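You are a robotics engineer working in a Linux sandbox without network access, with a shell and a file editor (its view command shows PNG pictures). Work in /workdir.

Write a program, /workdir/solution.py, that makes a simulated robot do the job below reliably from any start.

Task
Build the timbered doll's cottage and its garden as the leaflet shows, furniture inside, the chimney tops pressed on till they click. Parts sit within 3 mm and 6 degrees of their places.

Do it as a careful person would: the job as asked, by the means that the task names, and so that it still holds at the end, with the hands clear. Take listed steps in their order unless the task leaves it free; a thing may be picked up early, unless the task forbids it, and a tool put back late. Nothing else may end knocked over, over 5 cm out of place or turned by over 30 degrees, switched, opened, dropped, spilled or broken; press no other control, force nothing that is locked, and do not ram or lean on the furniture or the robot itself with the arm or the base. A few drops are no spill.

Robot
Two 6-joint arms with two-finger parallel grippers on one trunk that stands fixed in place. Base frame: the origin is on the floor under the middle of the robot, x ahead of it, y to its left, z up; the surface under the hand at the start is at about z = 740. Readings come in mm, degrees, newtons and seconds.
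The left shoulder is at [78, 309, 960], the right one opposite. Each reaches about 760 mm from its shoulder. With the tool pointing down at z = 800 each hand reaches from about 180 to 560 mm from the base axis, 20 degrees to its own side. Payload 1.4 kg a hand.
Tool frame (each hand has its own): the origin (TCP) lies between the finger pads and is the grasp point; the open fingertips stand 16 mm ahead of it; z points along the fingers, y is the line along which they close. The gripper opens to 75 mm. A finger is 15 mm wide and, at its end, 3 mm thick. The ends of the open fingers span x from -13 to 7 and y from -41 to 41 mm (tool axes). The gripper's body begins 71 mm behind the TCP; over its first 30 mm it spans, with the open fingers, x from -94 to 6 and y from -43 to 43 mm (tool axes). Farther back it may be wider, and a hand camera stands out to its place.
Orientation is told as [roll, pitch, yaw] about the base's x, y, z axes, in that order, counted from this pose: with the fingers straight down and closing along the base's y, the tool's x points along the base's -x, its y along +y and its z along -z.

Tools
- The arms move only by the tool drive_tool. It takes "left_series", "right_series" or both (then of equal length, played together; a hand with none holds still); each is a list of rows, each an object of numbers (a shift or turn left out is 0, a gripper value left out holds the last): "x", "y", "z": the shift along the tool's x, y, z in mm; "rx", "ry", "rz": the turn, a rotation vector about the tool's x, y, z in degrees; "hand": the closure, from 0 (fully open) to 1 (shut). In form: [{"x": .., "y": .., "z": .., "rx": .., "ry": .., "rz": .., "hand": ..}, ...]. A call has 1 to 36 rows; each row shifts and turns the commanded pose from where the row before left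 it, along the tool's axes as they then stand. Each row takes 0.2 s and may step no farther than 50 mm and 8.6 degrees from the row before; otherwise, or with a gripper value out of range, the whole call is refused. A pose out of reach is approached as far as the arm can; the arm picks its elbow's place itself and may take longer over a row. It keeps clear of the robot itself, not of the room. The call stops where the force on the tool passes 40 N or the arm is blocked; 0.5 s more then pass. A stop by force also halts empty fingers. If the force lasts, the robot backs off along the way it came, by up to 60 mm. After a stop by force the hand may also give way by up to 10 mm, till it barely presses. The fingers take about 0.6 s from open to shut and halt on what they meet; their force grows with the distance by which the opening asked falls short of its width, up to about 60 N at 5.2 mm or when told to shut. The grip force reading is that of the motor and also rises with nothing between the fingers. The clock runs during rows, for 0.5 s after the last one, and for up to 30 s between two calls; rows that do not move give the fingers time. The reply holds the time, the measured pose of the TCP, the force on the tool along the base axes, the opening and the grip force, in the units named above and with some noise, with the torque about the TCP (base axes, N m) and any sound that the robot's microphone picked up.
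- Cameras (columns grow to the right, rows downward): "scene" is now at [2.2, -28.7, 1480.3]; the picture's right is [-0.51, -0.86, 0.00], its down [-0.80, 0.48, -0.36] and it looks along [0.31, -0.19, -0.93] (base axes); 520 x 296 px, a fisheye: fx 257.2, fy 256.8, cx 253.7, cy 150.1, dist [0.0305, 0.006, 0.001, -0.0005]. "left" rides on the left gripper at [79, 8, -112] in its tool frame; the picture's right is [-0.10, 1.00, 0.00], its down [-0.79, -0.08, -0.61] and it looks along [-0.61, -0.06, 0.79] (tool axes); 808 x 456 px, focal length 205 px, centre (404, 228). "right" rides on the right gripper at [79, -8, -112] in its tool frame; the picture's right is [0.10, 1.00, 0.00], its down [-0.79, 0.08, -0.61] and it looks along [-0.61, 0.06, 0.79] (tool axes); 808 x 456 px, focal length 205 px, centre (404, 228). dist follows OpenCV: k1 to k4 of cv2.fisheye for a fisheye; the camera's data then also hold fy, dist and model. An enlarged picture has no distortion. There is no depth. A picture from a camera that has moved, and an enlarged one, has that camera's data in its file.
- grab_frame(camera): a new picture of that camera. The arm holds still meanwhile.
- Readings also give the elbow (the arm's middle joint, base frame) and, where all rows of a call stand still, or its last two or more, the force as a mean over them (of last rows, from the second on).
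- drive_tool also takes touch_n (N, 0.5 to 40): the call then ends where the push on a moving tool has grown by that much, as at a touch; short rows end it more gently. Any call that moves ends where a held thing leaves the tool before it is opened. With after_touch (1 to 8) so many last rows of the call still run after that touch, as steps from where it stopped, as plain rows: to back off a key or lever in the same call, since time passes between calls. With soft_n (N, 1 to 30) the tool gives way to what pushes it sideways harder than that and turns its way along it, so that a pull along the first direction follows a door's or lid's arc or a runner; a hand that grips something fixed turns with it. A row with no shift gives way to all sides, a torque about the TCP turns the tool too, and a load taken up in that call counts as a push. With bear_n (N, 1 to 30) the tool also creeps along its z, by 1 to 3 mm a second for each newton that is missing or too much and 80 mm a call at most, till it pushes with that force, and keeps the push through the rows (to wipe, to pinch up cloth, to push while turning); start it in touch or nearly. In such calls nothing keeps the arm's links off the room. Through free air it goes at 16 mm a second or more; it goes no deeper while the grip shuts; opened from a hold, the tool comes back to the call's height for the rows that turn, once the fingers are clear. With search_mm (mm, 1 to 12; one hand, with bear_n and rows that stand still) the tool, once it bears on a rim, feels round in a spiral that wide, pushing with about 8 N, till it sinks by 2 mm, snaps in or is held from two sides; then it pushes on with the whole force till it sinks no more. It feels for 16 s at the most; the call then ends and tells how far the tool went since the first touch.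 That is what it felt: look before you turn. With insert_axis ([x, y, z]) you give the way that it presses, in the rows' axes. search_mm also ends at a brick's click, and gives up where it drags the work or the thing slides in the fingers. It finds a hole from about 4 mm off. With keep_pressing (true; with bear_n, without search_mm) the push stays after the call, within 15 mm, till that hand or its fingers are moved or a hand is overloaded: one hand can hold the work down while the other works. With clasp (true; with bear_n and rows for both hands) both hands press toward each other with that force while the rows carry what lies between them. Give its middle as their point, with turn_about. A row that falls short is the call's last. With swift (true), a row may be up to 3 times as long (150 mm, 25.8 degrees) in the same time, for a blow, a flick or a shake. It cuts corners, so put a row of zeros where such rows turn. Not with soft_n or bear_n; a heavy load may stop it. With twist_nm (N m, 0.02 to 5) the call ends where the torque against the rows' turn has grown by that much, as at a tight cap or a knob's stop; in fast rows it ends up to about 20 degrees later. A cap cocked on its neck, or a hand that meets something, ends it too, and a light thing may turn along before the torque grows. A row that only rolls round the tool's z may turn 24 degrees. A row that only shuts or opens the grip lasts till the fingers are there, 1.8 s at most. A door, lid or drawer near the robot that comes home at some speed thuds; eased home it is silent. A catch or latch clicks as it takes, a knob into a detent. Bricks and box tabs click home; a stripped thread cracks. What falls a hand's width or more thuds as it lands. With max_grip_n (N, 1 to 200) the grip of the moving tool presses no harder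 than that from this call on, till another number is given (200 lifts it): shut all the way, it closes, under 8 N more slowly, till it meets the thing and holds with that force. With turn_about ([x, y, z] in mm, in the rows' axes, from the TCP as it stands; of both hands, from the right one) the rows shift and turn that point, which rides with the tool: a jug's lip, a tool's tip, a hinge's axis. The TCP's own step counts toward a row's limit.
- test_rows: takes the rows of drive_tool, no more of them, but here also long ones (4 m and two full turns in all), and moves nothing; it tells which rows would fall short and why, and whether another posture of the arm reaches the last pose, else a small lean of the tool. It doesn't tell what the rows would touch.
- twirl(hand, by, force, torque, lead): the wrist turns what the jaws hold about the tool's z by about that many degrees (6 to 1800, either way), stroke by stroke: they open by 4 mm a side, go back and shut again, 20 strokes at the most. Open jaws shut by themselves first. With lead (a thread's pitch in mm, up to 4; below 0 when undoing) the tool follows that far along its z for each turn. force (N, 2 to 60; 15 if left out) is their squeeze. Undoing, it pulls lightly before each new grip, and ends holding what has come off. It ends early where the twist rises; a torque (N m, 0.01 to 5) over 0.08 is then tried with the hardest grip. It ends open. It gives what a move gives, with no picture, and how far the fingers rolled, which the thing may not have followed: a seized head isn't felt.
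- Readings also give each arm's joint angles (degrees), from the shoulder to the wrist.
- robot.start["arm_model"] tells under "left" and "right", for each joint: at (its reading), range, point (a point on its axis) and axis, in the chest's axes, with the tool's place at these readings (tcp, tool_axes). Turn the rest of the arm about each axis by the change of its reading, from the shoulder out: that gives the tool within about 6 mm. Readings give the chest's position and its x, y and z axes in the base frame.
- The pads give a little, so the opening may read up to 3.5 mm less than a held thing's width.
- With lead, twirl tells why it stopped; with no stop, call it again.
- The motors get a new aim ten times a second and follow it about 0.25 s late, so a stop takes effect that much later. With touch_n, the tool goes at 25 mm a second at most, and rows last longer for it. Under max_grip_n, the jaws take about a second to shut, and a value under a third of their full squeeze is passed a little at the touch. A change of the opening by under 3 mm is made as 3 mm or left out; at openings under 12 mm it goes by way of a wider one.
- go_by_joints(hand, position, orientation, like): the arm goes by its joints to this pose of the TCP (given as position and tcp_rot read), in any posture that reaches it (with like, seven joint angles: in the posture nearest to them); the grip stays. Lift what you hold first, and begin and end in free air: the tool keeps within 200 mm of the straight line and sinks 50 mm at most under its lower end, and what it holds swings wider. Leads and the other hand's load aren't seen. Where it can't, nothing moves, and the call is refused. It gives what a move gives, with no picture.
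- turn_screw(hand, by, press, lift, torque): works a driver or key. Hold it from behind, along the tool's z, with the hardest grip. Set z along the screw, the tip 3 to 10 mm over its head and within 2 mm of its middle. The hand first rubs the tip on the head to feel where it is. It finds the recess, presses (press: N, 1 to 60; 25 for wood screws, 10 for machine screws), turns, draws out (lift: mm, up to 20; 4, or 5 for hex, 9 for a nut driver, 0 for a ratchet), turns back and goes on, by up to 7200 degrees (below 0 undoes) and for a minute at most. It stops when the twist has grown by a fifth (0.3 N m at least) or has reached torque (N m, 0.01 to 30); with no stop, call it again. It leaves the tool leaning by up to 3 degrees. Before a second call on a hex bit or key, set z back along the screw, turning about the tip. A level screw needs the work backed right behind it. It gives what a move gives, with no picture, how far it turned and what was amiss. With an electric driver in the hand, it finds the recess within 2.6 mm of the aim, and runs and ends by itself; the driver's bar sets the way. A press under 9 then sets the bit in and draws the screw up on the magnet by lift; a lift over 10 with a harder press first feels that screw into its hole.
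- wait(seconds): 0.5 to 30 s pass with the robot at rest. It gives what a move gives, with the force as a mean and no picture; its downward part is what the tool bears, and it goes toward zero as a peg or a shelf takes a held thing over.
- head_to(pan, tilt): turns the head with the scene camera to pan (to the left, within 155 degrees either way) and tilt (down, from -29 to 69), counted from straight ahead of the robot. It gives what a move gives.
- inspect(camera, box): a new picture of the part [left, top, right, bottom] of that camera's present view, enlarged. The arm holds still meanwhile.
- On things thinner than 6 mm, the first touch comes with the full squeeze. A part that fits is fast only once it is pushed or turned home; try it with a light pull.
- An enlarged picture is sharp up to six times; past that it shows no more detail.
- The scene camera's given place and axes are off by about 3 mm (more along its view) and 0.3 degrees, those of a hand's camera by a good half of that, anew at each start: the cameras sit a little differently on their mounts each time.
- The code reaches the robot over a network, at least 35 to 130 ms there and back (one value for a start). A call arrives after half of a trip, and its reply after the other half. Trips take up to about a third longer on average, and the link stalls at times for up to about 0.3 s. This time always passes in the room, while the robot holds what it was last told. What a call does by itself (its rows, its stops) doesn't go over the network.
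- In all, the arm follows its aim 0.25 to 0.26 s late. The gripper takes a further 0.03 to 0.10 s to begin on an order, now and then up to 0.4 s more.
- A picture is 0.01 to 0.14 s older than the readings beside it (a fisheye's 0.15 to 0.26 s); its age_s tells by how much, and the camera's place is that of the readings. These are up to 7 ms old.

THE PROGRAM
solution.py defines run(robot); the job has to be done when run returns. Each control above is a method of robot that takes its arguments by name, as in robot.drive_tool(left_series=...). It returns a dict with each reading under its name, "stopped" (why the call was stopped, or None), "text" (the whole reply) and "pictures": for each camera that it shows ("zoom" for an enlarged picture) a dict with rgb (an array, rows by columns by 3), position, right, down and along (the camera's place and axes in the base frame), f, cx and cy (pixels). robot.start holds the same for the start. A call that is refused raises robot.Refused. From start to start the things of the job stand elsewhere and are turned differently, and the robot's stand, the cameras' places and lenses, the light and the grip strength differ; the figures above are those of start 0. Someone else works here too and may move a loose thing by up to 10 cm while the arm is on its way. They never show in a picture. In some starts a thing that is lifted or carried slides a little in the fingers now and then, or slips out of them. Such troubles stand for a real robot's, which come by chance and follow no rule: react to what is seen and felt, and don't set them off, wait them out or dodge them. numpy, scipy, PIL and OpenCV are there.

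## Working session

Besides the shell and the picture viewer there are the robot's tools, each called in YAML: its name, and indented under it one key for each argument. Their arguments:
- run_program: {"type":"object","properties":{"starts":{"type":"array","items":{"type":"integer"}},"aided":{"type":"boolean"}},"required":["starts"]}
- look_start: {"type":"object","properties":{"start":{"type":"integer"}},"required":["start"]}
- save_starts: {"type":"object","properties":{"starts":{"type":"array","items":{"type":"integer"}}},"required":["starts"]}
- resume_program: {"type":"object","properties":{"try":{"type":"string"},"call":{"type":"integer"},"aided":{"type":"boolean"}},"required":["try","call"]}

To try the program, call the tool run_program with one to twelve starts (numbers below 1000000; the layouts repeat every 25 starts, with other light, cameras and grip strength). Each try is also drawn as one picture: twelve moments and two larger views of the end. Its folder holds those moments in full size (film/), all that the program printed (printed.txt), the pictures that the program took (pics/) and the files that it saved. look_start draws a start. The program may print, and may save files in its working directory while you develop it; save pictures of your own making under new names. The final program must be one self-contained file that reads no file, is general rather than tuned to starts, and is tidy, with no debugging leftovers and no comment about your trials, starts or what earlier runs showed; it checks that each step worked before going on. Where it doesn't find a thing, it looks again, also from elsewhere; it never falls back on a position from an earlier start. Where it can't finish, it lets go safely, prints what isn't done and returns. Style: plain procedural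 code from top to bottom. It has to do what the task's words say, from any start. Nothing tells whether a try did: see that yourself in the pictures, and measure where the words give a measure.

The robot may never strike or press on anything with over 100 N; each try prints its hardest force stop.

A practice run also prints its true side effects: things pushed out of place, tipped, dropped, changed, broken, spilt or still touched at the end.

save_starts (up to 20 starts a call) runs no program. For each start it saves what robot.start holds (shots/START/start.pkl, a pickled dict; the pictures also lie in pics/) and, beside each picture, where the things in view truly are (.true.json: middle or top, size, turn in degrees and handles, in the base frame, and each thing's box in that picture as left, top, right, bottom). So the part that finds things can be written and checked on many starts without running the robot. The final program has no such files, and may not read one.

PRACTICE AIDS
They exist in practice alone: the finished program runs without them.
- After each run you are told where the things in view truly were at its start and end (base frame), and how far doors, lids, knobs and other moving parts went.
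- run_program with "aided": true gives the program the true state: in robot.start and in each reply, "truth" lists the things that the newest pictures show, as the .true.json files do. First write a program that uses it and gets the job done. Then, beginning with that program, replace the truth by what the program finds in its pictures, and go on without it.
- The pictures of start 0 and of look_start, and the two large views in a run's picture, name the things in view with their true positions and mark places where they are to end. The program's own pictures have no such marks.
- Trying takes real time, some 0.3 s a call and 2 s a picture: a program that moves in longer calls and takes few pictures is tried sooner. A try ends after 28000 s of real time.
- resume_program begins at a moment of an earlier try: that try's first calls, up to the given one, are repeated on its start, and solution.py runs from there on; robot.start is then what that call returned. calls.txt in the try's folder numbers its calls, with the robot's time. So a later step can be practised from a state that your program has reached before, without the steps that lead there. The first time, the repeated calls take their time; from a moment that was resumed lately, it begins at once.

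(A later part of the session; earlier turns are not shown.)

run_program:
  starts: [25,27,37,26,29,31,36,38,39,41,43,44]

```text
start 25: the program ran to its end; ended at 2331 s after 1249 calls; force stops 0; side effects: none; picture: runs/052_start25/film.png
truly, at the start (base frame, mm): long wall panel middle [628.0, 152.0, 778.0], turned -90.0 degrees; red door panel middle [576.0, 240.0, 778.0], turned -90.0 degrees; side wall panel middle [524.0, 120.0, 778.0], turned -90.0 degrees; window panel middle [524.0, 240.0, 778.0], turned -90.0 degrees; side wall panel middle [576.0, 120.0, 778.0], turned -90.0 degrees; window panel middle [472.0, 102.0, 778.0], turned -90.0 degrees; brick fireplace middle [514.0, 304.0, 772.0], turned -99.0 degrees; stair flight middle [404.0, 327.0, 764.0], turned 161.0 degrees; loft floor middle [392.0, 155.0, 763.0], turned -90.0 degrees; gable panel middle [468.0, -295.0, 774.0], turned -90.0 degrees; gable panel middle [520.0, -295.0, 774.0], turned -90.0 degrees; attic cot middle [332.0, -411.0, 755.0], turned -20.0 degrees; slate roof middle [600.0, -330.0, 788.0], turned -90.0 degrees; chimney stack middle [390.0, -439.0, 764.0], turned 139.0 degrees; picket fence middle [438.0, -25.0, 763.0], turned -90.0 degrees; picket fence middle [438.0, -135.0, 763.0], turned -90.0 degrees
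truly, at the end (base frame, mm): long wall panel middle [316.0, 335.0, 807.0], turned 6.0 degrees; red door panel middle [540.0, 252.0, 778.0], turned -87.0 degrees; side wall panel middle [495.0, 130.0, 778.0], turned -87.0 degrees; window panel middle [488.0, 250.0, 778.0], turned -87.0 degrees; side wall panel middle [547.0, 132.0, 778.0], turned -87.0 degrees; window panel middle [444.0, 109.0, 778.0], turned -87.0 degrees; brick fireplace middle [577.0, -107.0, 786.0], turned 93.0 degrees; stair flight middle [589.0, -37.0, 787.0], turned -87.0 degrees; loft floor middle [362.0, 158.0, 763.0], turned -87.0 degrees; gable panel middle [459.0, -287.0, 774.0], turned -87.0 degrees; gable panel middle [511.0, -285.0, 774.0], turned -87.0 degrees; attic cot middle [328.0, -410.0, 755.0], turned -17.0 degrees; slate roof middle [593.0, -316.0, 788.0], turned -87.0 degrees; chimney stack middle [389.0, -435.0, 764.0], turned 142.0 degrees; picket fence middle [416.0, -19.0, 763.0], turned -87.0 degrees; picket fence middle [421.0, -129.0, 763.0], turned -87.0 degrees
left: ['long wall', 'side wall', 'side wall', 'door', 'window', 'window', 'loft', 'cot', 'gable', 'gable', 'roof', 'chimney', 'pot', 'pot', 'barrel', 'tree', 'fence', 'fence']

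start 27: the program ran to its end; ended at 2403 s after 1392 calls; force stops 0; side effects: cottage back on the floor; picture: runs/052_start27/film.png
truly, at the start (base frame, mm): long wall panel middle [628.0, 152.0, 778.0], turned -90.0 degrees; red door panel middle [576.0, 240.0, 778.0], turned -90.0 degrees; side wall panel middle [524.0, 120.0, 778.0], turned -90.0 degrees; window panel middle [524.0, 240.0, 778.0], turned -90.0 degrees; side wall panel middle [576.0, 120.0, 778.0], turned -90.0 degrees; window panel middle [472.0, 102.0, 778.0], turned -90.0 degrees; brick fireplace middle [654.0, 246.0, 772.0], turned -174.0 degrees; stair flight middle [471.0, 243.0, 773.0], turned -121.0 degrees; loft floor middle [392.0, 155.0, 763.0], turned -90.0 degrees; gable panel middle [468.0, -295.0, 774.0], turned -90.0 degrees; gable panel middle [520.0, -295.0, 774.0], turned -90.0 degrees; attic cot middle [374.0, -236.0, 757.0], turned 163.0 degrees; slate roof middle [439.0, -442.0, 783.0], turned -10.0 degrees; chimney stack middle [349.0, -282.0, 764.0], turned -93.0 degrees; picket fence middle [438.0, -25.0, 763.0], turned -90.0 degrees; picket fence middle [438.0, -135.0, 763.0], turned -90.0 degrees
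truly, at the end (base frame, mm): long wall panel middle [-117.0, 252.0, 2.0], turned -161.0 degrees; red door panel middle [539.0, 255.0, 778.0], turned -87.0 degrees; side wall panel middle [494.0, 133.0, 778.0], turned -87.0 degrees; window panel middle [487.0, 252.0, 778.0], turned -87.0 degrees; side wall panel middle [546.0, 135.0, 778.0], turned -87.0 degrees; window panel middle [443.0, 112.0, 778.0], turned -87.0 degrees; brick fireplace middle [577.0, -104.0, 786.0], turned 93.0 degrees; stair flight middle [588.0, -34.0, 787.0], turned -87.0 degrees; loft floor middle [361.0, 161.0, 763.0], turned -87.0 degrees; gable panel middle [460.0, -284.0, 774.0], turned -87.0 degrees; gable panel middle [512.0, -282.0, 774.0], turned -87.0 degrees; attic cot middle [363.0, -230.0, 757.0], turned 166.0 degrees; slate roof middle [438.0, -438.0, 783.0], turned -8.0 degrees; chimney stack middle [340.0, -278.0, 764.0], turned -90.0 degrees; picket fence middle [416.0, -16.0, 763.0], turned -87.0 degrees; picket fence middle [422.0, -126.0, 763.0], turned -87.0 degrees
left: ['long wall', 'side wall', 'side wall', 'door', 'window', 'window', 'loft', 'cot', 'gable', 'gable', 'roof', 'chimney', 'pot', 'pot', 'barrel', 'tree', 'fence', 'fence']

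start 37: the program ran to its end; ended at 1812 s after 957 calls; force stops 0; side effects: none; picture: runs/052_start37/film.png
truly, at the start (base frame, mm): long wall panel middle [628.0, 252.0, 778.0], turned -90.0 degrees; red door panel middle [576.0, 340.0, 778.0], turned -90.0 degrees; side wall panel middle [524.0, 220.0, 778.0], turned -90.0 degrees; window panel middle [524.0, 340.0, 778.0], turned -90.0 degrees; side wall panel middle [576.0, 220.0, 778.0], turned -90.0 degrees; window panel middle [472.0, 202.0, 778.0], turned -90.0 degrees; brick fireplace middle [493.0, 340.0, 772.0], turned 177.0 degrees; stair flight middle [695.0, 306.0, 749.0], turned -116.0 degrees; loft floor middle [392.0, 255.0, 763.0], turned -90.0 degrees; gable panel middle [468.0, -195.0, 774.0], turned -90.0 degrees; gable panel middle [520.0, -195.0, 774.0], turned -90.0 degrees; attic cot middle [413.0, -243.0, 757.0], turned -37.0 degrees; slate roof middle [598.0, -339.0, 787.0], turned 163.0 degrees; chimney stack middle [446.0, -383.0, 755.0], turned -102.0 degrees; picket fence middle [438.0, 75.0, 763.0], turned -90.0 degrees; picket fence middle [438.0, -35.0, 763.0], turned -90.0 degrees
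truly, at the end (base frame, mm): long wall panel middle [627.0, 252.0, 778.0], turned -90.0 degrees; red door panel middle [576.0, 340.0, 778.0], turned -90.0 degrees; side wall panel middle [524.0, 220.0, 778.0], turned -90.0 degrees; window panel middle [523.0, 340.0, 778.0], turned -90.0 degrees; side wall panel middle [576.0, 220.0, 778.0], turned -90.0 degrees; window panel middle [472.0, 202.0, 778.0], turned -90.0 degrees; brick fireplace middle [493.0, 340.0, 772.0], turned 177.0 degrees; stair flight middle [774.0, 289.0, 749.0], turned 170.0 degrees; loft floor middle [392.0, 255.0, 763.0], turned -90.0 degrees; gable panel middle [468.0, -195.0, 774.0], turned -90.0 degrees; gable panel middle [520.0, -195.0, 774.0], turned -90.0 degrees; attic cot middle [413.0, -243.0, 757.0], turned -37.0 degrees; slate roof middle [598.0, -340.0, 787.0], turned 163.0 degrees; chimney stack middle [446.0, -383.0, 755.0], turned -102.0 degrees; picket fence middle [438.0, 75.0, 763.0], turned -90.0 degrees; picket fence middle [438.0, -35.0, 763.0], turned -90.0 degrees
left: ['stair', 'fireplace', 'long wall', 'side wall', 'side wall', 'door', 'window', 'window', 'loft', 'cot', 'gable', 'gable', 'roof', 'chimney', 'pot', 'pot', 'barrel', 'tree', 'fence', 'fence']

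start 26: the program ran to its end; ended at 2477 s after 1335 calls; force stops 0; side effects: none; picture: runs/052_start26/film.png
truly, at the start (base frame, mm): long wall panel middle [578.0, 302.0, 778.0], turned -90.0 degrees; red door panel middle [526.0, 390.0, 778.0], turned -90.0 degrees; side wall panel middle [474.0, 270.0, 778.0], turned -90.0 degrees; window panel middle [474.0, 390.0, 778.0], turned -90.0 degrees; side wall panel middle [526.0, 270.0, 778.0], turned -90.0 degrees; window panel middle [422.0, 252.0, 778.0], turned -90.0 degrees; brick fireplace middle [540.0, 441.0, 772.0], turned 38.0 degrees; stair flight middle [419.0, 437.0, 773.0], turned 165.0 degrees; loft floor middle [342.0, 305.0, 763.0], turned -90.0 degrees; gable panel middle [418.0, -145.0, 774.0], turned -90.0 degrees; gable panel middle [470.0, -145.0, 774.0], turned -90.0 degrees; attic cot middle [292.0, -301.0, 757.0], turned 88.0 degrees; slate roof middle [538.0, -316.0, 783.0], turned -147.0 degrees; chimney stack middle [371.0, -84.0, 764.0], turned -34.0 degrees; picket fence middle [388.0, 125.0, 763.0], turned -90.0 degrees; picket fence middle [388.0, 15.0, 763.0], turned -90.0 degrees
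truly, at the end (base frame, mm): red door panel middle [504.0, 71.0, 792.0], turned 90.0 degrees; side wall panel middle [544.0, 0.0, 792.0], turned 0.0 degrees; window panel middle [504.0, 25.0, 792.0], turned 90.0 degrees; window panel middle [505.0, 115.0, 792.0], turned -90.0 degrees; loft floor middle [544.0, 70.0, 835.0], turned -90.0 degrees; gable panel middle [544.0, 0.0, 851.0], turned 180.0 degrees; slate roof middle [545.0, 70.0, 860.0], turned -90.0 degrees; chimney stack middle [545.0, 22.0, 906.0], turned 91.0 degrees; picket fence middle [445.0, 122.0, 777.0], turned -90.0 degrees; picket fence middle [445.0, 19.0, 777.0], turned -90.0 degrees; tiny apple tree middle [517.0, 176.0, 798.0], turned -31.0 degrees; rain butt middle [509.0, -32.0, 775.0], turned 173.0 degrees; chimney top middle [545.0, 12.0, 922.0], turned 137.0 degrees; chimney top middle [545.0, 32.0, 922.0], turned -165.0 degrees
left: []

start 29: the program ran to its end; ended at 1970 s after 1059 calls; force stops 0; side effects: none; picture: runs/052_start29/film.png
truly, at the start (base frame, mm): long wall panel middle [528.0, 202.0, 778.0], turned -90.0 degrees; red door panel middle [476.0, 290.0, 778.0], turned -90.0 degrees; side wall panel middle [424.0, 170.0, 778.0], turned -90.0 degrees; window panel middle [424.0, 290.0, 778.0], turned -90.0 degrees; side wall panel middle [476.0, 170.0, 778.0], turned -90.0 degrees; window panel middle [372.0, 152.0, 778.0], turned -90.0 degrees; brick fireplace middle [446.0, 373.0, 763.0], turned 97.0 degrees; stair flight middle [508.0, 377.0, 770.0], turned 52.0 degrees; loft floor middle [304.0, 330.0, 763.0], turned 165.0 degrees; gable panel middle [368.0, -245.0, 774.0], turned -90.0 degrees; gable panel middle [420.0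, -245.0, 774.0], turned -90.0 degrees; attic cot middle [395.0, -328.0, 757.0], turned 77.0 degrees; slate roof middle [516.0, -365.0, 788.0], turned 2.0 degrees; chimney stack middle [242.0, -123.0, 764.0], turned 49.0 degrees; picket fence middle [338.0, 25.0, 763.0], turned -90.0 degrees; picket fence middle [338.0, -85.0, 763.0], turned -90.0 degrees
truly, at the end (base frame, mm): red door panel middle [454.0, -29.0, 792.0], turned -90.0 degrees; side wall panel middle [494.0, -100.0, 792.0], turned -180.0 degrees; window panel middle [454.0, -74.0, 792.0], turned -90.0 degrees; window panel middle [454.0, 15.0, 792.0], turned -90.0 degrees; loft floor middle [495.0, -29.0, 835.0], turned -90.0 degrees; gable panel middle [496.0, -99.0, 851.0], turned -180.0 degrees; slate roof middle [495.0, -28.0, 860.0], turned -90.0 degrees; chimney stack middle [495.0, -76.0, 906.0], turned -89.0 degrees; picket fence middle [394.0, 22.0, 777.0], turned -90.0 degrees; picket fence middle [394.0, -82.0, 777.0], turned -90.0 degrees; tiny apple tree middle [466.0, 76.0, 798.0], turned -63.0 degrees; rain butt middle [458.0, -132.0, 775.0], turned -28.0 degrees; chimney top middle [495.0, -66.0, 922.0], turned 146.0 degrees; chimney top middle [496.0, -86.0, 922.0], turned 129.0 degrees
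left: []

start 31: the program ran to its end; ended at 2502 s after 1352 calls; force stops 0; side effects: none; picture: runs/052_start31/film.png
truly, at the start (base frame, mm): long wall panel middle [528.0, 252.0, 778.0], turned -90.0 degrees; red door panel middle [476.0, 340.0, 778.0], turned -90.0 degrees; side wall panel middle [424.0, 220.0, 778.0], turned -90.0 degrees; window panel middle [424.0, 340.0, 778.0], turned -90.0 degrees; side wall panel middle [476.0, 220.0, 778.0], turned -90.0 degrees; window panel middle [372.0, 202.0, 778.0], turned -90.0 degrees; brick fireplace middle [365.0, 408.0, 772.0], turned 26.0 degrees; stair flight middle [532.0, 360.0, 773.0], turned -116.0 degrees; loft floor middle [292.0, 255.0, 763.0], turned -90.0 degrees; gable panel middle [368.0, -195.0, 774.0], turned -90.0 degrees; gable panel middle [420.0, -195.0, 774.0], turned -90.0 degrees; attic cot middle [236.0, -289.0, 756.0], turned 125.0 degrees; slate roof middle [538.0, -296.0, 788.0], turned 0.0 degrees; chimney stack middle [392.0, -357.0, 764.0], turned 107.0 degrees; picket fence middle [338.0, 75.0, 763.0], turned -90.0 degrees; picket fence middle [338.0, -35.0, 763.0], turned -90.0 degrees
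truly, at the end (base frame, mm): red door panel middle [454.0, 21.0, 792.0], turned 90.0 degrees; side wall panel middle [495.0, -50.0, 792.0], turned 0.0 degrees; window panel middle [455.0, -25.0, 792.0], turned 90.0 degrees; window panel middle [454.0, 66.0, 792.0], turned -90.0 degrees; loft floor middle [494.0, 20.0, 835.0], turned -90.0 degrees; gable panel middle [494.0, -50.0, 851.0], turned 180.0 degrees; slate roof middle [495.0, 21.0, 860.0], turned -90.0 degrees; chimney stack middle [495.0, -27.0, 906.0], turned 92.0 degrees; picket fence middle [395.0, 73.0, 777.0], turned -90.0 degrees; picket fence middle [394.0, -32.0, 777.0], turned -90.0 degrees; tiny apple tree middle [466.0, 126.0, 798.0], turned 46.0 degrees; rain butt middle [458.0, -82.0, 775.0], turned 143.0 degrees; chimney top middle [495.0, -37.0, 922.0], turned 158.0 degrees; chimney top middle [494.0, -17.0, 922.0], turned 147.0 degrees
left: []

start 36: the program ran to its end; ended at 1933 s after 1033 calls; force stops 0; side effects: none; picture: runs/052_start36/film.png
truly, at the start (base frame, mm): long wall panel middle [528.0, 152.0, 778.0], turned -90.0 degrees; red door panel middle [476.0, 240.0, 778.0], turned -90.0 degrees; side wall panel middle [424.0, 120.0, 778.0], turned -90.0 degrees; window panel middle [424.0, 240.0, 778.0], turned -90.0 degrees; side wall panel middle [476.0, 120.0, 778.0], turned -90.0 degrees; window panel middle [372.0, 102.0, 778.0], turned -90.0 degrees; brick fireplace middle [555.0, 293.0, 772.0], turned 23.0 degrees; stair flight middle [321.0, 329.0, 769.0], turned 112.0 degrees; loft floor middle [292.0, 155.0, 763.0], turned -90.0 degrees; gable panel middle [368.0, -295.0, 774.0], turned -90.0 degrees; gable panel middle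 [420.0, -295.0, 774.0], turned -90.0 degrees; attic cot middle [294.0, -481.0, 754.0], turned 68.0 degrees; slate roof middle [500.0, -330.0, 788.0], turned -90.0 degrees; chimney stack middle [326.0, -401.0, 764.0], turned -176.0 degrees; picket fence middle [338.0, -25.0, 763.0], turned -90.0 degrees; picket fence middle [338.0, -135.0, 763.0], turned -90.0 degrees
truly, at the end (base frame, mm): red door panel middle [454.0, -80.0, 792.0], turned -90.0 degrees; side wall panel middle [494.0, -150.0, 792.0], turned 180.0 degrees; window panel middle [454.0, -125.0, 792.0], turned -90.0 degrees; window panel middle [454.0, -35.0, 792.0], turned -90.0 degrees; loft floor middle [494.0, -81.0, 835.0], turned -90.0 degrees; gable panel middle [494.0, -151.0, 851.0], turned 180.0 degrees; slate roof middle [494.0, -80.0, 860.0], turned -90.0 degrees; chimney stack middle [493.0, -128.0, 906.0], turned 91.0 degrees; picket fence middle [394.0, -28.0, 777.0], turned -90.0 degrees; picket fence middle [394.0, -132.0, 777.0], turned -90.0 degrees; tiny apple tree middle [466.0, 26.0, 798.0], turned -23.0 degrees; rain butt middle [458.0, -182.0, 775.0], turned -176.0 degrees; chimney top middle [494.0, -138.0, 922.0], turned -77.0 degrees; chimney top middle [493.0, -118.0, 922.0], turned -105.0 degrees
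left: []

start 38: the program ran to its end; ended at 2215 s after 1166 calls; force stops 0; side effects: none; picture: runs/052_start38/film.png
truly, at the start (base frame, mm): long wall panel middle [528.0, 202.0, 778.0], turned -90.0 degrees; red door panel middle [476.0, 290.0, 778.0], turned -90.0 degrees; side wall panel middle [424.0, 170.0, 778.0], turned -90.0 degrees; window panel middle [424.0, 290.0, 778.0], turned -90.0 degrees; side wall panel middle [476.0, 170.0, 778.0], turned -90.0 degrees; window panel middle [372.0, 152.0, 778.0], turned -90.0 degrees; brick fireplace middle [262.0, 95.0, 772.0], turned 0.0 degrees; stair flight middle [386.0, 380.0, 769.0], turned 55.0 degrees; loft floor middle [274.0, 311.0, 763.0], turned 83.0 degrees; gable panel middle [368.0, -245.0, 774.0], turned -90.0 degrees; gable panel middle [420.0, -245.0, 774.0], turned -90.0 degrees; attic cot middle [339.0, -317.0, 757.0], turned -169.0 degrees; slate roof middle [466.0, -398.0, 788.0], turned 101.0 degrees; chimney stack middle [333.0, -213.0, 764.0], turned -83.0 degrees; picket fence middle [338.0, 25.0, 763.0], turned -90.0 degrees; picket fence middle [338.0, -85.0, 763.0], turned -90.0 degrees
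truly, at the end (base frame, mm): red door panel middle [455.0, -30.0, 792.0], turned 90.0 degrees; side wall panel middle [495.0, -100.0, 792.0], turned 180.0 degrees; window panel middle [455.0, -75.0, 792.0], turned 90.0 degrees; window panel middle [454.0, 15.0, 792.0], turned -90.0 degrees; loft floor middle [494.0, -31.0, 835.0], turned -90.0 degrees; gable panel middle [495.0, -101.0, 851.0], turned -180.0 degrees; slate roof middle [495.0, -29.0, 860.0], turned -90.0 degrees; chimney stack middle [495.0, -77.0, 906.0], turned -90.0 degrees; picket fence middle [395.0, 22.0, 777.0], turned -90.0 degrees; picket fence middle [395.0, -82.0, 777.0], turned -90.0 degrees; tiny apple tree middle [466.0, 76.0, 798.0], turned -26.0 degrees; rain butt middle [458.0, -134.0, 775.0], turned 70.0 degrees; chimney top middle [495.0, -67.0, 922.0], turned -134.0 degrees; chimney top middle [495.0, -87.0, 922.0], turned -110.0 degrees
left: []

start 39: the program ran to its end; ended at 2200 s after 1147 calls; force stops 0; side effects: none; picture: runs/052_start39/film.png
truly, at the start (base frame, mm): long wall panel middle [478.0, 102.0, 778.0], turned -90.0 degrees; red door panel middle [426.0, 190.0, 778.0], turned -90.0 degrees; side wall panel middle [374.0, 70.0, 778.0], turned -90.0 degrees; window panel middle [374.0, 190.0, 778.0], turned -90.0 degrees; side wall panel middle [426.0, 70.0, 778.0], turned -90.0 degrees; window panel middle [322.0, 52.0, 778.0], turned -90.0 degrees; brick fireplace middle [475.0, 228.0, 772.0], turned 139.0 degrees; stair flight middle [189.0, -15.0, 773.0], turned -170.0 degrees; loft floor middle [266.0, 251.0, 763.0], turned -178.0 degrees; gable panel middle [318.0, -345.0, 774.0], turned -90.0 degrees; gable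 panel middle [370.0, -345.0, 774.0], turned -90.0 degrees; attic cot middle [333.0, -442.0, 757.0], turned -73.0 degrees; slate roof middle [434.0, -491.0, 788.0], turned 89.0 degrees; chimney stack middle [232.0, -400.0, 764.0], turned 141.0 degrees; picket fence middle [288.0, -75.0, 763.0], turned -90.0 degrees; picket fence middle [288.0, -185.0, 763.0], turned -90.0 degrees
truly, at the end (base frame, mm): red door panel middle [405.0, -129.0, 792.0], turned -90.0 degrees; side wall panel middle [445.0, -200.0, 792.0], turned 180.0 degrees; window panel middle [405.0, -175.0, 792.0], turned -91.0 degrees; window panel middle [405.0, -85.0, 792.0], turned -90.0 degrees; loft floor middle [445.0, -130.0, 835.0], turned -90.0 degrees; gable panel middle [445.0, -199.0, 851.0], turned 180.0 degrees; slate roof middle [445.0, -129.0, 860.0], turned -90.0 degrees; chimney stack middle [445.0, -177.0, 906.0], turned 89.0 degrees; picket fence middle [345.0, -77.0, 777.0], turned -91.0 degrees; picket fence middle [345.0, -182.0, 777.0], turned -90.0 degrees; tiny apple tree middle [418.0, -24.0, 798.0], turned 61.0 degrees; rain butt middle [409.0, -233.0, 775.0], turned 133.0 degrees; chimney top middle [444.0, -187.0, 922.0], turned -146.0 degrees; chimney top middle [445.0, -167.0, 922.0], turned 142.0 degrees; brown project board middle [350.0, -130.0, 751.0], turned -90.0 degrees; cottage base middle [417.0, -130.0, 787.0], turned -90.0 degrees
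left: []

start 41: the program ran to its end; ended at 2946 s after 1499 calls; force stops 0; side effects: none; picture: runs/052_start41/film.png
truly, at the start (base frame, mm): long wall panel middle [578.0, 252.0, 778.0], turned -90.0 degrees; red door panel middle [526.0, 340.0, 778.0], turned -90.0 degrees; side wall panel middle [474.0, 220.0, 778.0], turned -90.0 degrees; window panel middle [474.0, 340.0, 778.0], turned -90.0 degrees; side wall panel middle [526.0, 220.0, 778.0], turned -90.0 degrees; window panel middle [422.0, 202.0, 778.0], turned -90.0 degrees; brick fireplace middle [507.0, 385.0, 772.0], turned -84.0 degrees; stair flight middle [377.0, 371.0, 773.0], turned -139.0 degrees; loft floor middle [342.0, 255.0, 763.0], turned -90.0 degrees; gable panel middle [418.0, -195.0, 774.0], turned -90.0 degrees; gable panel middle [470.0, -195.0, 774.0], turned -90.0 degrees; attic cot middle [317.0, -235.0, 757.0], turned -60.0 degrees; slate roof middle [550.0, -230.0, 788.0], turned -90.0 degrees; chimney stack middle [406.0, -293.0, 764.0], turned -96.0 degrees; picket fence middle [388.0, 75.0, 763.0], turned -90.0 degrees; picket fence middle [388.0, -35.0, 763.0], turned -90.0 degrees
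truly, at the end (base frame, mm): red door panel middle [508.0, 21.0, 792.0], turned 89.0 degrees; side wall panel middle [546.0, -50.0, 792.0], turned -1.0 degrees; window panel middle [507.0, -24.0, 792.0], turned 89.0 degrees; window panel middle [508.0, 66.0, 792.0], turned -91.0 degrees; loft floor middle [547.0, 21.0, 835.0], turned -90.0 degrees; gable panel middle [547.0, -50.0, 851.0], turned 180.0 degrees; slate roof middle [547.0, 21.0, 860.0], turned -90.0 degrees; chimney stack middle [547.0, -27.0, 906.0], turned -87.0 degrees; picket fence middle [448.0, 74.0, 777.0], turned -90.0 degrees; picket fence middle [446.0, -31.0, 778.0], turned -90.0 degrees; tiny apple tree middle [521.0, 127.0, 798.0], turned 66.0 degrees; rain butt middle [510.0, -82.0, 775.0], turned -122.0 degrees; chimney top middle [546.0, -17.0, 922.0], turned -178.0 degrees; chimney top middle [548.0, -37.0, 922.0], turned -106.0 degrees
left: []

start 43: the program ran to its end; ended at 2303 s after 1187 calls; force stops 0; side effects: none; picture: runs/052_start43/film.png
truly, at the start (base frame, mm): long wall panel middle [578.0, 102.0, 778.0], turned -90.0 degrees; red door panel middle [526.0, 190.0, 778.0], turned -90.0 degrees; side wall panel middle [474.0, 70.0, 778.0], turned -90.0 degrees; window panel middle [474.0, 190.0, 778.0], turned -90.0 degrees; side wall panel middle [526.0, 70.0, 778.0], turned -90.0 degrees; window panel middle [422.0, 52.0, 778.0], turned -90.0 degrees; brick fireplace middle [363.0, 210.0, 772.0], turned 103.0 degrees; stair flight middle [518.0, 254.0, 773.0], turned 150.0 degrees; loft floor middle [342.0, 105.0, 763.0], turned -90.0 degrees; gable panel middle [418.0, -345.0, 774.0], turned -90.0 degrees; gable panel middle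 [470.0, -345.0, 774.0], turned -90.0 degrees; attic cot middle [400.0, -500.0, 757.0], turned -45.0 degrees; slate roof middle [584.0, -417.0, 788.0], turned -5.0 degrees; chimney stack middle [323.0, -512.0, 764.0], turned 96.0 degrees; picket fence middle [388.0, -75.0, 763.0], turned -90.0 degrees; picket fence middle [388.0, -185.0, 763.0], turned -90.0 degrees
truly, at the end (base frame, mm): red door panel middle [505.0, -130.0, 792.0], turned -90.0 degrees; side wall panel middle [545.0, -200.0, 792.0], turned -180.0 degrees; window panel middle [505.0, -175.0, 792.0], turned -90.0 degrees; window panel middle [504.0, -85.0, 792.0], turned -90.0 degrees; loft floor middle [544.0, -129.0, 835.0], turned -90.0 degrees; gable panel middle [545.0, -199.0, 851.0], turned 0.0 degrees; slate roof middle [545.0, -129.0, 860.0], turned -90.0 degrees; chimney stack middle [545.0, -177.0, 906.0], turned 90.0 degrees; picket fence middle [445.0, -78.0, 777.0], turned -90.0 degrees; picket fence middle [445.0, -182.0, 777.0], turned -90.0 degrees; tiny apple tree middle [517.0, -24.0, 798.0], turned -13.0 degrees; rain butt middle [509.0, -233.0, 775.0], turned 11.0 degrees; chimney top middle [545.0, -187.0, 922.0], turned 162.0 degrees; chimney top middle [545.0, -167.0, 922.0], turned 74.0 degrees
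left: []

start 44: the program ran to its end; ended at 2195 s after 1143 calls; force stops 0; side effects: none; picture: runs/052_start44/film.png
truly, at the start (base frame, mm): long wall panel middle [578.0, 202.0, 778.0], turned -90.0 degrees; red door panel middle [526.0, 290.0, 778.0], turned -90.0 degrees; side wall panel middle [474.0, 170.0, 778.0], turned -90.0 degrees; window panel middle [474.0, 290.0, 778.0], turned -90.0 degrees; side wall panel middle [526.0, 170.0, 778.0], turned -90.0 degrees; window panel middle [422.0, 152.0, 778.0], turned -90.0 degrees; brick fireplace middle [337.0, 129.0, 772.0], turned -149.0 degrees; stair flight middle [426.0, 269.0, 773.0], turned -132.0 degrees; loft floor middle [321.0, 316.0, 763.0], turned 89.0 degrees; gable panel middle [418.0, -245.0, 774.0], turned -90.0 degrees; gable panel middle [470.0, -245.0, 774.0], turned -90.0 degrees; attic cot middle [357.0, -299.0, 757.0], turned -46.0 degrees; slate roof middle [561.0, -381.0, 788.0], turned -76.0 degrees; chimney stack middle [413.0, -376.0, 764.0], turned 145.0 degrees; picket fence middle [388.0, 25.0, 763.0], turned -90.0 degrees; picket fence middle [388.0, -85.0, 763.0], turned -90.0 degrees
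truly, at the end (base frame, mm): red door panel middle [504.0, -30.0, 792.0], turned 90.0 degrees; side wall panel middle [544.0, -100.0, 792.0], turned 0.0 degrees; window panel middle [504.0, -74.0, 792.0], turned 90.0 degrees; window panel middle [504.0, 16.0, 792.0], turned -90.0 degrees; loft floor middle [544.0, -30.0, 835.0], turned -90.0 degrees; gable panel middle [543.0, -100.0, 851.0], turned 180.0 degrees; slate roof middle [544.0, -29.0, 860.0], turned -90.0 degrees; chimney stack middle [543.0, -77.0, 906.0], turned 89.0 degrees; picket fence middle [445.0, 22.0, 777.0], turned -90.0 degrees; picket fence middle [445.0, -82.0, 777.0], turned -90.0 degrees; tiny apple tree middle [517.0, 76.0, 798.0], turned 9.0 degrees; rain butt middle [508.0, -133.0, 775.0], turned -103.0 degrees; chimney top middle [543.0, -87.0, 922.0], turned -146.0 degrees; chimney top middle [543.0, -67.0, 922.0], turned 151.0 degrees
left: []
```

```bash
cd /workdir; python3 dev/sum.py 052 | cut -c1-460; for s in 25 27; do echo == $s; grep -n "long wall" runs/052_start$s/log.txt | head -3; awk '$1>=230' runs/052_start$s/log.txt | sed -n '/long wall take/,$p' | cut -c1-200 | head -24; done
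```

```text
S25 cali:45 surv:76 stair:187[tTtG 111 p1.21] firep:253[tTtG 66 p0.60] long :628[ttGGT 375 !left arm was stopped: stopped in r,long wall cannot be made out in th] long :939[ 311] long :1248[ 309]  clock 2321 real 3329 cpu 771
S26 cali:45 surv:115 stair firep long  side  side  door windo windo loft cot:639[tTtG 87 p1.06] gable gable:723[ttG 48 p0.11] roof chimn:919[ttG 147 p0.76] pot:1060[tttTtGP 141 p1.77] pot barre tree:1256[tTtG 77 p0.50] fence fence  clock 2464 real 3062 cpu 487
S27 cali:46 surv:100 stair:191[tG 91 p0.57] firep:258[tTtG 67 p0.14] long :679[ttGGT 421 !left arm was stopped: stopped in r,long wall cannot be made out in th] long :1013[ 334] long :1391[ 378]  clock 2394 real 3427 cpu 803
S29 cali:45 surv:89 stair firep long  side  side  door windo windo loft:491[tTttG 85 p0.97 !left arm was stopped: stopped in r] cot:561[tTtG 70 p0.91] gable:604[tGG 43 p0.61] gable roof:708[tTtG 75 p0.73] chimn pot pot barre:956[tHG 66 p0.82] tree fence fence  clock 1957 real 2634 cpu 394
S31 cali:45 surv:94 stair firep long  side  side  door windo windo loft cot:708[tTtG 82 p0.73] gable gable roof:863[tTttttttG 85 p1.45 !no clear way for the right arm] chimn:942[tG 79 p0.49] pot pot:1148[tGPP 96 p2.21] barre tree:1269[tTtG 71 p0.34] fence fence  clock 2490 real 3043 cpu 447
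S36 cali:46 surv:92 stair:172[tTtG 80 p0.46] firep long  side  side  door windo windo loft cot:544[tTtG 66 p1.42] gable gable roof chimn pot pot barre tree fence fence  clock 1921 real 2472 cpu 362
S37 cali:45 surv:107 stair:422[ttttttNt 315] stair:690[ 268] stair:956[ 266]  clock 1805 real 2879 cpu 596
S38 cali:46 surv:76 stair firep long  side  side  door windo windo loft cot:589[tGtG 108 p1.62] gable gable roof chimn pot:851[tTtGP 107 p1.59] pot:945[tNTtGP 94 p1.34] barre:1015[tTtG 70 p1.03] tree:1101[tG 86 p0.42] fence fence  clock 2203 real 2857 cpu 408
S39 cali:46 surv:113 stair:175[ttG 62 p1.25] firep long  side  side  door:419[tG 83 p0.88] windo windo loft cot gable gable roof:717[tGG 54 p0.76] chimn pot:864[ttTtGP 107 p1.32] pot barre tree:1077[tG 96 p0.50] fence fence  clock 2187 real 2866 cpu 456
S41 cali:45 surv:76 stair:166[tGtG 90 p1.21] firep:260[tG 94 p1.33] long  side  side  door windo windo loft cot:699[tTtG 115 p0.77] gable gable:808[tG 77 p0.89] roof chimn pot pot:1134[tGPP 115 p2.41] barre tree fence:1427[tGtGG 185 p1.80 !fence does not go in] fence  clock 2933 real 3773 cpu 708
S43 cali:45 surv:88 stair:165[tTtG 77 p1.05] firep long  side  side  door windo windo loft cot gable gable roof:771[tTtHGtG 141 p0.79] chimn pot:928[ttGP 116 p1.34] pot barre tree:1123[tG 76 p0.58] fence fence  clock 2290 real 2788 cpu 411
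S44 cali:46 surv:96 stair firep long  side  side  door windo windo loft:558[tGTtG 77 p0.20] cot gable gable roof chimn pot:881[ttTtGP 134 p1.61] pot barre tree fence fence  clock 2182 real 2703 cpu 398
== 25
179: 253 long wall take left w4.0 tilt 70 lean 0 skew 15 total 33.4 at [ 34. 232.   0.] then goal tilt 72 lean 24 cost 17.9 sunk 8
189: 275    examined long wall 2 (np.float64(0.8620691135932974), np.float64(2.076296640838599))
190: 275 long wall take left w4.0 tilt 60 lean 0 skew 18 total 33.9 at [ 33. 231.  -0.] then goal tilt 64 lean 27 cost 19.5 sunk 8
 253 long wall take left w4.0 tilt 70 lean 0 skew 15 total 33.4 at [ 34. 232.   0.] then goal tilt 72 lean 24 cost 17.9 sunk 8
 258    last look 0.96 [0.07 0.43 0.11] [ 0.11 -0.16  0.01]
 260    close_on [-0.3  -0.65 -2.3 ] [0.61 0.34 0.03]
 261    close_on [-1.45 -1.2  -4.36] [0.33 0.6  0.1 ]
 262    close_on [-0.82 -0.39 -0.06] [ 0.05  0.25 -0.22]
 263    grip 8.3 4.0 37.9
 264    REPLY left stopped in row 7 (left hand): the held thing left the tool; the commanded pose is now the measured one ['stopped in row 7 (left hand): the held thing left the tool; the commanded po
 264 PRINT advance: the left arm was stopped: stopped in row 7 (left hand): the held thing left the tool; the commanded pose is now the measured one
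 275        906 q 0.13 shown 1.49 found 0.37 [ 33.97 231.13  13.99] [ 0.04 -0.    1.  ] -180
 275        4496 q 0.68 shown 1.66 found 0.98 [ 33.48 231.15  -0.04] [-0.04  0.    1.  ] 0
 275    examined long wall 2 (np.float64(0.8620691135932974), np.float64(2.076296640838599))
 275 long wall take left w4.0 tilt 60 lean 0 skew 18 total 33.9 at [ 33. 231.  -0.] then goal tilt 64 lean 27 cost 19.5 sunk 8
 280    last look 0.92 [-0.03  0.49  0.26] [ 0.03 -0.07 -0.07]
 282    close_on [ 3.26 -0.84  1.63] [ 0.8  -0.57  0.19]
 283    close_on [ 0.58 -0.47 -0.71] [ 0.47 -0.08 -0.16]
 284    grip 12.5 4.0 17.8
 286    tightened 9.4 46.3
 286 long wall goal  tilt 64 lean 27 cost 19.6 sunk 8
 286 SAVED held clock 562 real 736 cpu 119
 295    searched in hand 0.13 -> 0.11 (np.float64(39.45849851523115), np.float64(4.0155299488856455))
 295    held 0.13 ['0.12', '0.08'] [1.24 1.95 1.19] [ 0.52 -4.33 -2.46] sd [0.3  0.39 0.34]
 295 PRINT advance: the long wall cannot be made out in the hand
 296 long wall goal  tilt 64 lean 27 cost 19.6 sunk 8
 296 SAVED held clock 590 real 792 cpu 132
== 27
188: 258 long wall take left w4.0 tilt 70 lean 0 skew 12 total 28.7 at [ 34. 232.   0.] then goal tilt 71 lean 21 cost 15.5 sunk 8
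199: 281    examined long wall 2 (np.float64(0.43995707795655065), np.float64(0.12436863116312456))
200: 281 long wall take left w4.0 tilt 70 lean 0 skew 15 total 29.0 at [ 34. 232.  -0.] then goal tilt 71 lean 18 cost 13.8 sunk 8
 258 long wall take left w4.0 tilt 70 lean 0 skew 12 total 28.7 at [ 34. 232.   0.] then goal tilt 71 lean 21 cost 15.5 sunk 8
 263    last look 0.89 [0.02 1.12 0.18] [ 0.14 -0.01 -0.05]
 265    close_on [-0.63 -2.86 -0.19] [ 0.6   0.36 -0.03]
 266    close_on [-1.34 -2.09 -1.42] [0.31 0.44 0.01]
 267    close_on [ 2.78 -0.17  4.88] [ 0.09 -0.58 -0.22]
 268    close_on [-1.55 -0.3  -3.65] [ 0.02  0.26 -0.1 ]
 269    grip 6.8 4.0 41.6
 270    REPLY left stopped in row 7 (left hand): the held thing left the tool; the commanded pose is now the measured one ['stopped in row 7 (left hand): the held thing left the tool; the commanded po
 270 PRINT advance: the left arm was stopped: stopped in row 7 (left hand): the held thing left the tool; the commanded pose is now the measured one
 281        4610 q 0.71 shown 1.61 found 0.97 [ 33.87 232.34  -0.1 ] [-0. -0.  1.] -180
 281        4613 q 0.71 shown 1.63 found 0.97 [ 33.87 232.33  -0.1 ] [0. 0. 1.] 0
 281    examined long wall 2 (np.float64(0.43995707795655065), np.float64(0.12436863116312456))
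 281 long wall take left w4.0 tilt 70 lean 0 skew 15 total 29.0 at [ 34. 232.  -0.] then goal tilt 71 lean 18 cost 13.8 sunk 8
 286    last look 0.95 [-0.12  0.63  0.19] [ 0.01 -0.05 -0.06]
 288    close_on [-0.22 -1.94 -2.43] [0.56 0.59 0.35]
 289    close_on [ 0.47 -1.54  2.18] [ 0.34 -0.02 -0.17]
 290    close_on [ 0.05 -0.96  0.73] [ 0.2  -0.23 -0.19]
 291    grip 8.6 4.0 31.2
 293    tightened 7.2 23.5
 293 long wall goal  tilt 71 lean 18 cost 13.9 sunk 8
 293 SAVED held clock 589 real 790 cpu 130
 302    searched in hand 0.16 -> 0.11 (np.float64(21.892768839256995), np.float64(18.56981540530075))
 302    held 0.16 ['0.14', '0.06'] [-2.99 -0.21 -0.62] [ 1.09  0.46 -1.75] sd [0.24 0.35 0.27]
 302 PRINT advance: the long wall cannot be made out in the hand
```

```bash
cd /workdir && awk '$1>=260 && $1<=265 || $1>=282 && $1<=292' runs/052_start25/moves.txt | cut -c1-250; echo; awk '$1>=267 && $1<=271 || $1>=289 && $1<=296' runs/052_start27/moves.txt | cut -c1-250; ls runs/052_start25/dbg | sed -n '14,26p'
```

```text
260 502.1 left 7 [ 31.88 289.17  63.19] q [ -5.52  69.58  52.08  34.39  19.7  -63.  ] dq [ 0.08 -0.32  0.3   0.28  0.74 -0.19] lag [-0.48  0.49 -0.46] F [-1.3 -0.5  0.5] w 23.0
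261 504.1 left 7 [ 33.03 289.72  65.25] q [ -5.6   69.67  51.29  35.31  19.89 -63.59] dq [ 0.27 -0.27  0.87 -0.28  0.95  0.3 ] lag [-1.88 -1.2  -3.82] F [-2.1  0.5  0.9] w 23.0
262 506.1 left 7 [ 32.4  288.91  60.96] q [ -5.38  69.58  52.32  33.92  20.38 -62.7 ] dq [ 0.15 -0.09  0.09  0.92  0.75 -0.4 ] lag [-2.02 -0.32 -2.14] F [0.3 2.1 0.9] w 23.0
263 508.0 left 1 [ 32.58 288.5   60.72] q [ -5.32  69.6   52.31  34.09  20.38 -63.71] dq [ 0.09 -0.11  0.1   0.75  0.75  0.61] lag [-2.19  0.08 -1.87] F [-5.5  0.8  1.9] w 8.3
264 510.3 left 7 [ 38.18 286.06 114.03] q [ -5.    64.09  51.52  37.22  20.4  -63.59] dq [-0.17 -1.65  0.09  0.85  0.74 -0.26] lag [ 1.17  3.07 12.72] F [ 1.   1.  -0.7] w 0.0
265 516.1 right 26 [-393.67 -352.56  223.25] q [-38.01  -8.2  113.79  74.51  90.61  -7.9 ] dq [-0.55 -1.53 -0.33  1.76 -0.61 -0.65] lag [-5.34  3.53  6.93] F [ 2.1 -0.3  1. ] w 28.1
282 554.6 left 7 [ 30.83 276.    53.53] q [ -2.16  69.91  48.01  40.42  30.4  -59.58] dq [ 0.3   0.53 -0.28 -0.61  0.53  0.65] lag [ 1.18 -1.91 -4.09] F [-3.8 -0.2  1.3] w 25.1
283 556.6 left 7 [ 33.51 275.63  55.86] q [ -2.02  69.55  48.11  39.64  30.89 -59.  ] dq [ 0.33  0.87 -0.72  0.03  0.59  0.23] lag [ 0.38 -2.04 -5.77] F [-3.4  0.6  1.2] w 25.1
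284 558.3 left 1 [ 33.36 274.91  54.59] q [ -1.94  70.06  47.38  40.49  30.78 -60.13] dq [ 0.25  0.37  0.01 -0.83  0.69  1.36] lag [ 0.79 -1.24 -4.1 ] F [-1.   2.7  0.3] w 12.5
285 560.3 left 7 [ 30.27 274.22  66.33] q [ -1.18  68.81  45.31  45.8   33.7  -62.7 ] dq [-0.48 -4.97 -0.13 -1.8  -2.45  3.06] lag [13.29 -0.68 55.  ] F [ 7.   0.1 -8.8] w 11.2
286 561.6 left 1 [ 29.35 271.8   72.82] q [ -0.93  67.79  45.88  46.28  33.61 -64.01] dq [-0.74 -3.95 -0.7  -2.27 -2.36  4.37] lag [14.34  1.84 48.6 ] F [ 3.9  1.6 -5.3] w 9.4
287 567.0 left 23 [ 20.37  46.08 172.36] q [ 21.97  54.79  59.77  12.48  41.69 -60.11] dq [ 0.34  0.55  0.45 -0.56  0.36 -0.09] lag [-1.55 -2.51 -7.85] F [-4.3  1.4  1.6] w 2.8
288 569.3 left 8 [ 16.74  46.08 131.01] q [ 22.17  58.68  59.73  12.32  41.92 -60.19] dq [ 0.14  0.36  0.49 -0.4   0.13 -0.01] lag [-1.7  -0.59 -6.28] F [0.4 0.7 1.2] w 2.8
289 574.5 right 22 [-50.47 -39.21 168.57] q [ 20.83  24.12 108.23  -4.08 103.39  50.  ] dq [ 0.5  -0.34 -0.65 -0.19  0.79  0.32] lag [3.18 3.74 8.36] F [-3.  -2.4 -0.1] w 28.1
290 LOOK left f 205 found 0.17 [ 5.37  0.62 -8.52] [-0.07 -0.26  1.19] sd [0.61 0.64 0.87]
291 LOOK left f 636 found 0.12 [3.7  1.9  1.18] [-0.09 -0.42  0.25] sd [0.25 0.41 0.39]
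292 LOOK right f 205 found 0.28 [-1.3  -5.85 -0.96] [-0.02 -0.72 -2.07] sd [1.34 0.56 0.91]

267 531.1 left 7 [ 29.33 277.44  56.09] q [ -3.34  68.67  54.09  34.3   22.02 -68.01] dq [ 0.24 -0.52 -0.58  0.77  0.66 -0.35] lag [ 1.96 -1.01  5.72] F [ 2.1  0.7 -0.1] w 22.0
268 533.2 left 7 [ 33.66 277.57  64.62] q [ -3.33  68.63  52.28  35.61  21.99 -68.39] dq [ 0.25 -0.34  0.28  0.22  0.67 -0.28] lag [-0.61 -1.24  0.18] F [1.7 0.7 0.6] w 22.0
269 534.8 left 1 [ 32.94 276.21  60.91] q [ -3.19  68.62  53.2   34.38  22.01 -68.41] dq [ 0.11 -0.33 -0.64  1.44  0.66 -0.26] lag [-0.06  0.13  3.7 ] F [ 7.3  4.7 -0.9] w 6.8
270 537.4 left 7 [ 38.03 270.51 116.1 ] q [ -2.5   62.76  52.41  37.72  22.48 -68.49] dq [-0.45 -1.05 -0.26  0.54  0.2  -0.16] lag [ 2.21  5.01 10.49] F [ 0.3  0.4 -1.1] w 0.0
271 543.1 right 25 [-388.24 -343.47  225.8 ] q [-38.1   -8.72 113.78  75.11  90.81  -8.3 ] dq [-0.46 -0.98 -0.34  1.14 -0.82 -0.26] lag [-2.42  2.8   4.84] F [ 1.5 -0.6  1.3] w 28.2
289 581.8 left 7 [ 31.33 290.58  58.72] q [ -4.65  65.78  60.35  26.48  22.5  -63.69] dq [ 0.42 -0.14  0.06  0.03  0.66  0.58] lag [-0.49 -3.08 -0.36] F [ 2.6  1.5 -0.3] w 23.0
290 583.9 left 7 [ 31.75 289.99  60.17] q [ -4.55  65.77  59.9   27.11  22.7  -63.59] dq [ 0.46 -0.19  0.17 -0.08  0.65  0.32] lag [-0.42 -3.4  -0.33] F [2.6 0.8 0.4] w 23.0
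291 585.7 left 1 [ 32.76 289.19  57.2 ] q [ -4.37  65.77  60.49  26.09  23.09 -64.9 ] dq [ 0.28 -0.19 -0.42  0.94  0.27  1.63] lag [-1.73 -2.6   2.35] F [-5.1  0.2  1.3] w 8.6
292 587.9 left 7 [ 29.27 278.36  89.45] q [ -3.1   61.51  60.49  30.38  23.99 -65.41] dq [-0.86 -3.09 -0.76 -0.86 -0.29  0.99] lag [11.48  8.56 35.08] F [ 1.6 -1.1 -3.2] w 7.2
293 588.8 left 1 [ 29.5  278.35  90.08] q [ -3.1   61.45  60.5   30.32  23.97 -65.39] dq [-0.86 -3.03 -0.76 -0.79 -0.27  0.97] lag [11.22  8.58 34.44] F [ 3.9 -0.6 -3.4] w 7.2
294 593.2 left 18 [ 22.91  60.92 167.85] q [ 19.23  57.12  58.32   8.51  31.5  -53.99] dq [ 0.39  0.75 -1.53  0.1   0.44 -0.02] lag [ 2.61 -4.52  1.74] F [-5.7  1.5  0.7] w 2.2
295 595.2 left 7 [ 24.24  58.59 139.61] q [ 19.47  60.85  56.68   8.5   31.8  -53.89] dq [ 0.15  0.71  0.11  0.1   0.13 -0.12] lag [-1.87 -0.72 -8.71] F [0.3 0.5 1.2] w 2.2
296 600.4 right 22 [-50.83 -19.92 138.22] q [20.63 30.41 97.93  8.52 94.47 46.8 ] dq [ 0.35  0.02 -0.79 -0.31  0.42 -0.08] lag [4.08 3.69 5.69] F [-2.8 -1.1  0. ] w 28.2
0108_stair_examined.pkl
0113_stair_take.pkl
0126_stair_held.pkl
0134_stair_held.pkl
0141_stair_held.pkl
0149_stair_held.pkl
0157_stair_held.pkl
0165_stair_held.pkl
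0173_stair_held.pkl
0177_stair_held.pkl
0180_stair_held.pkl
0186_stair_placed.pkl
0194_fireplace_examined.pkl
```

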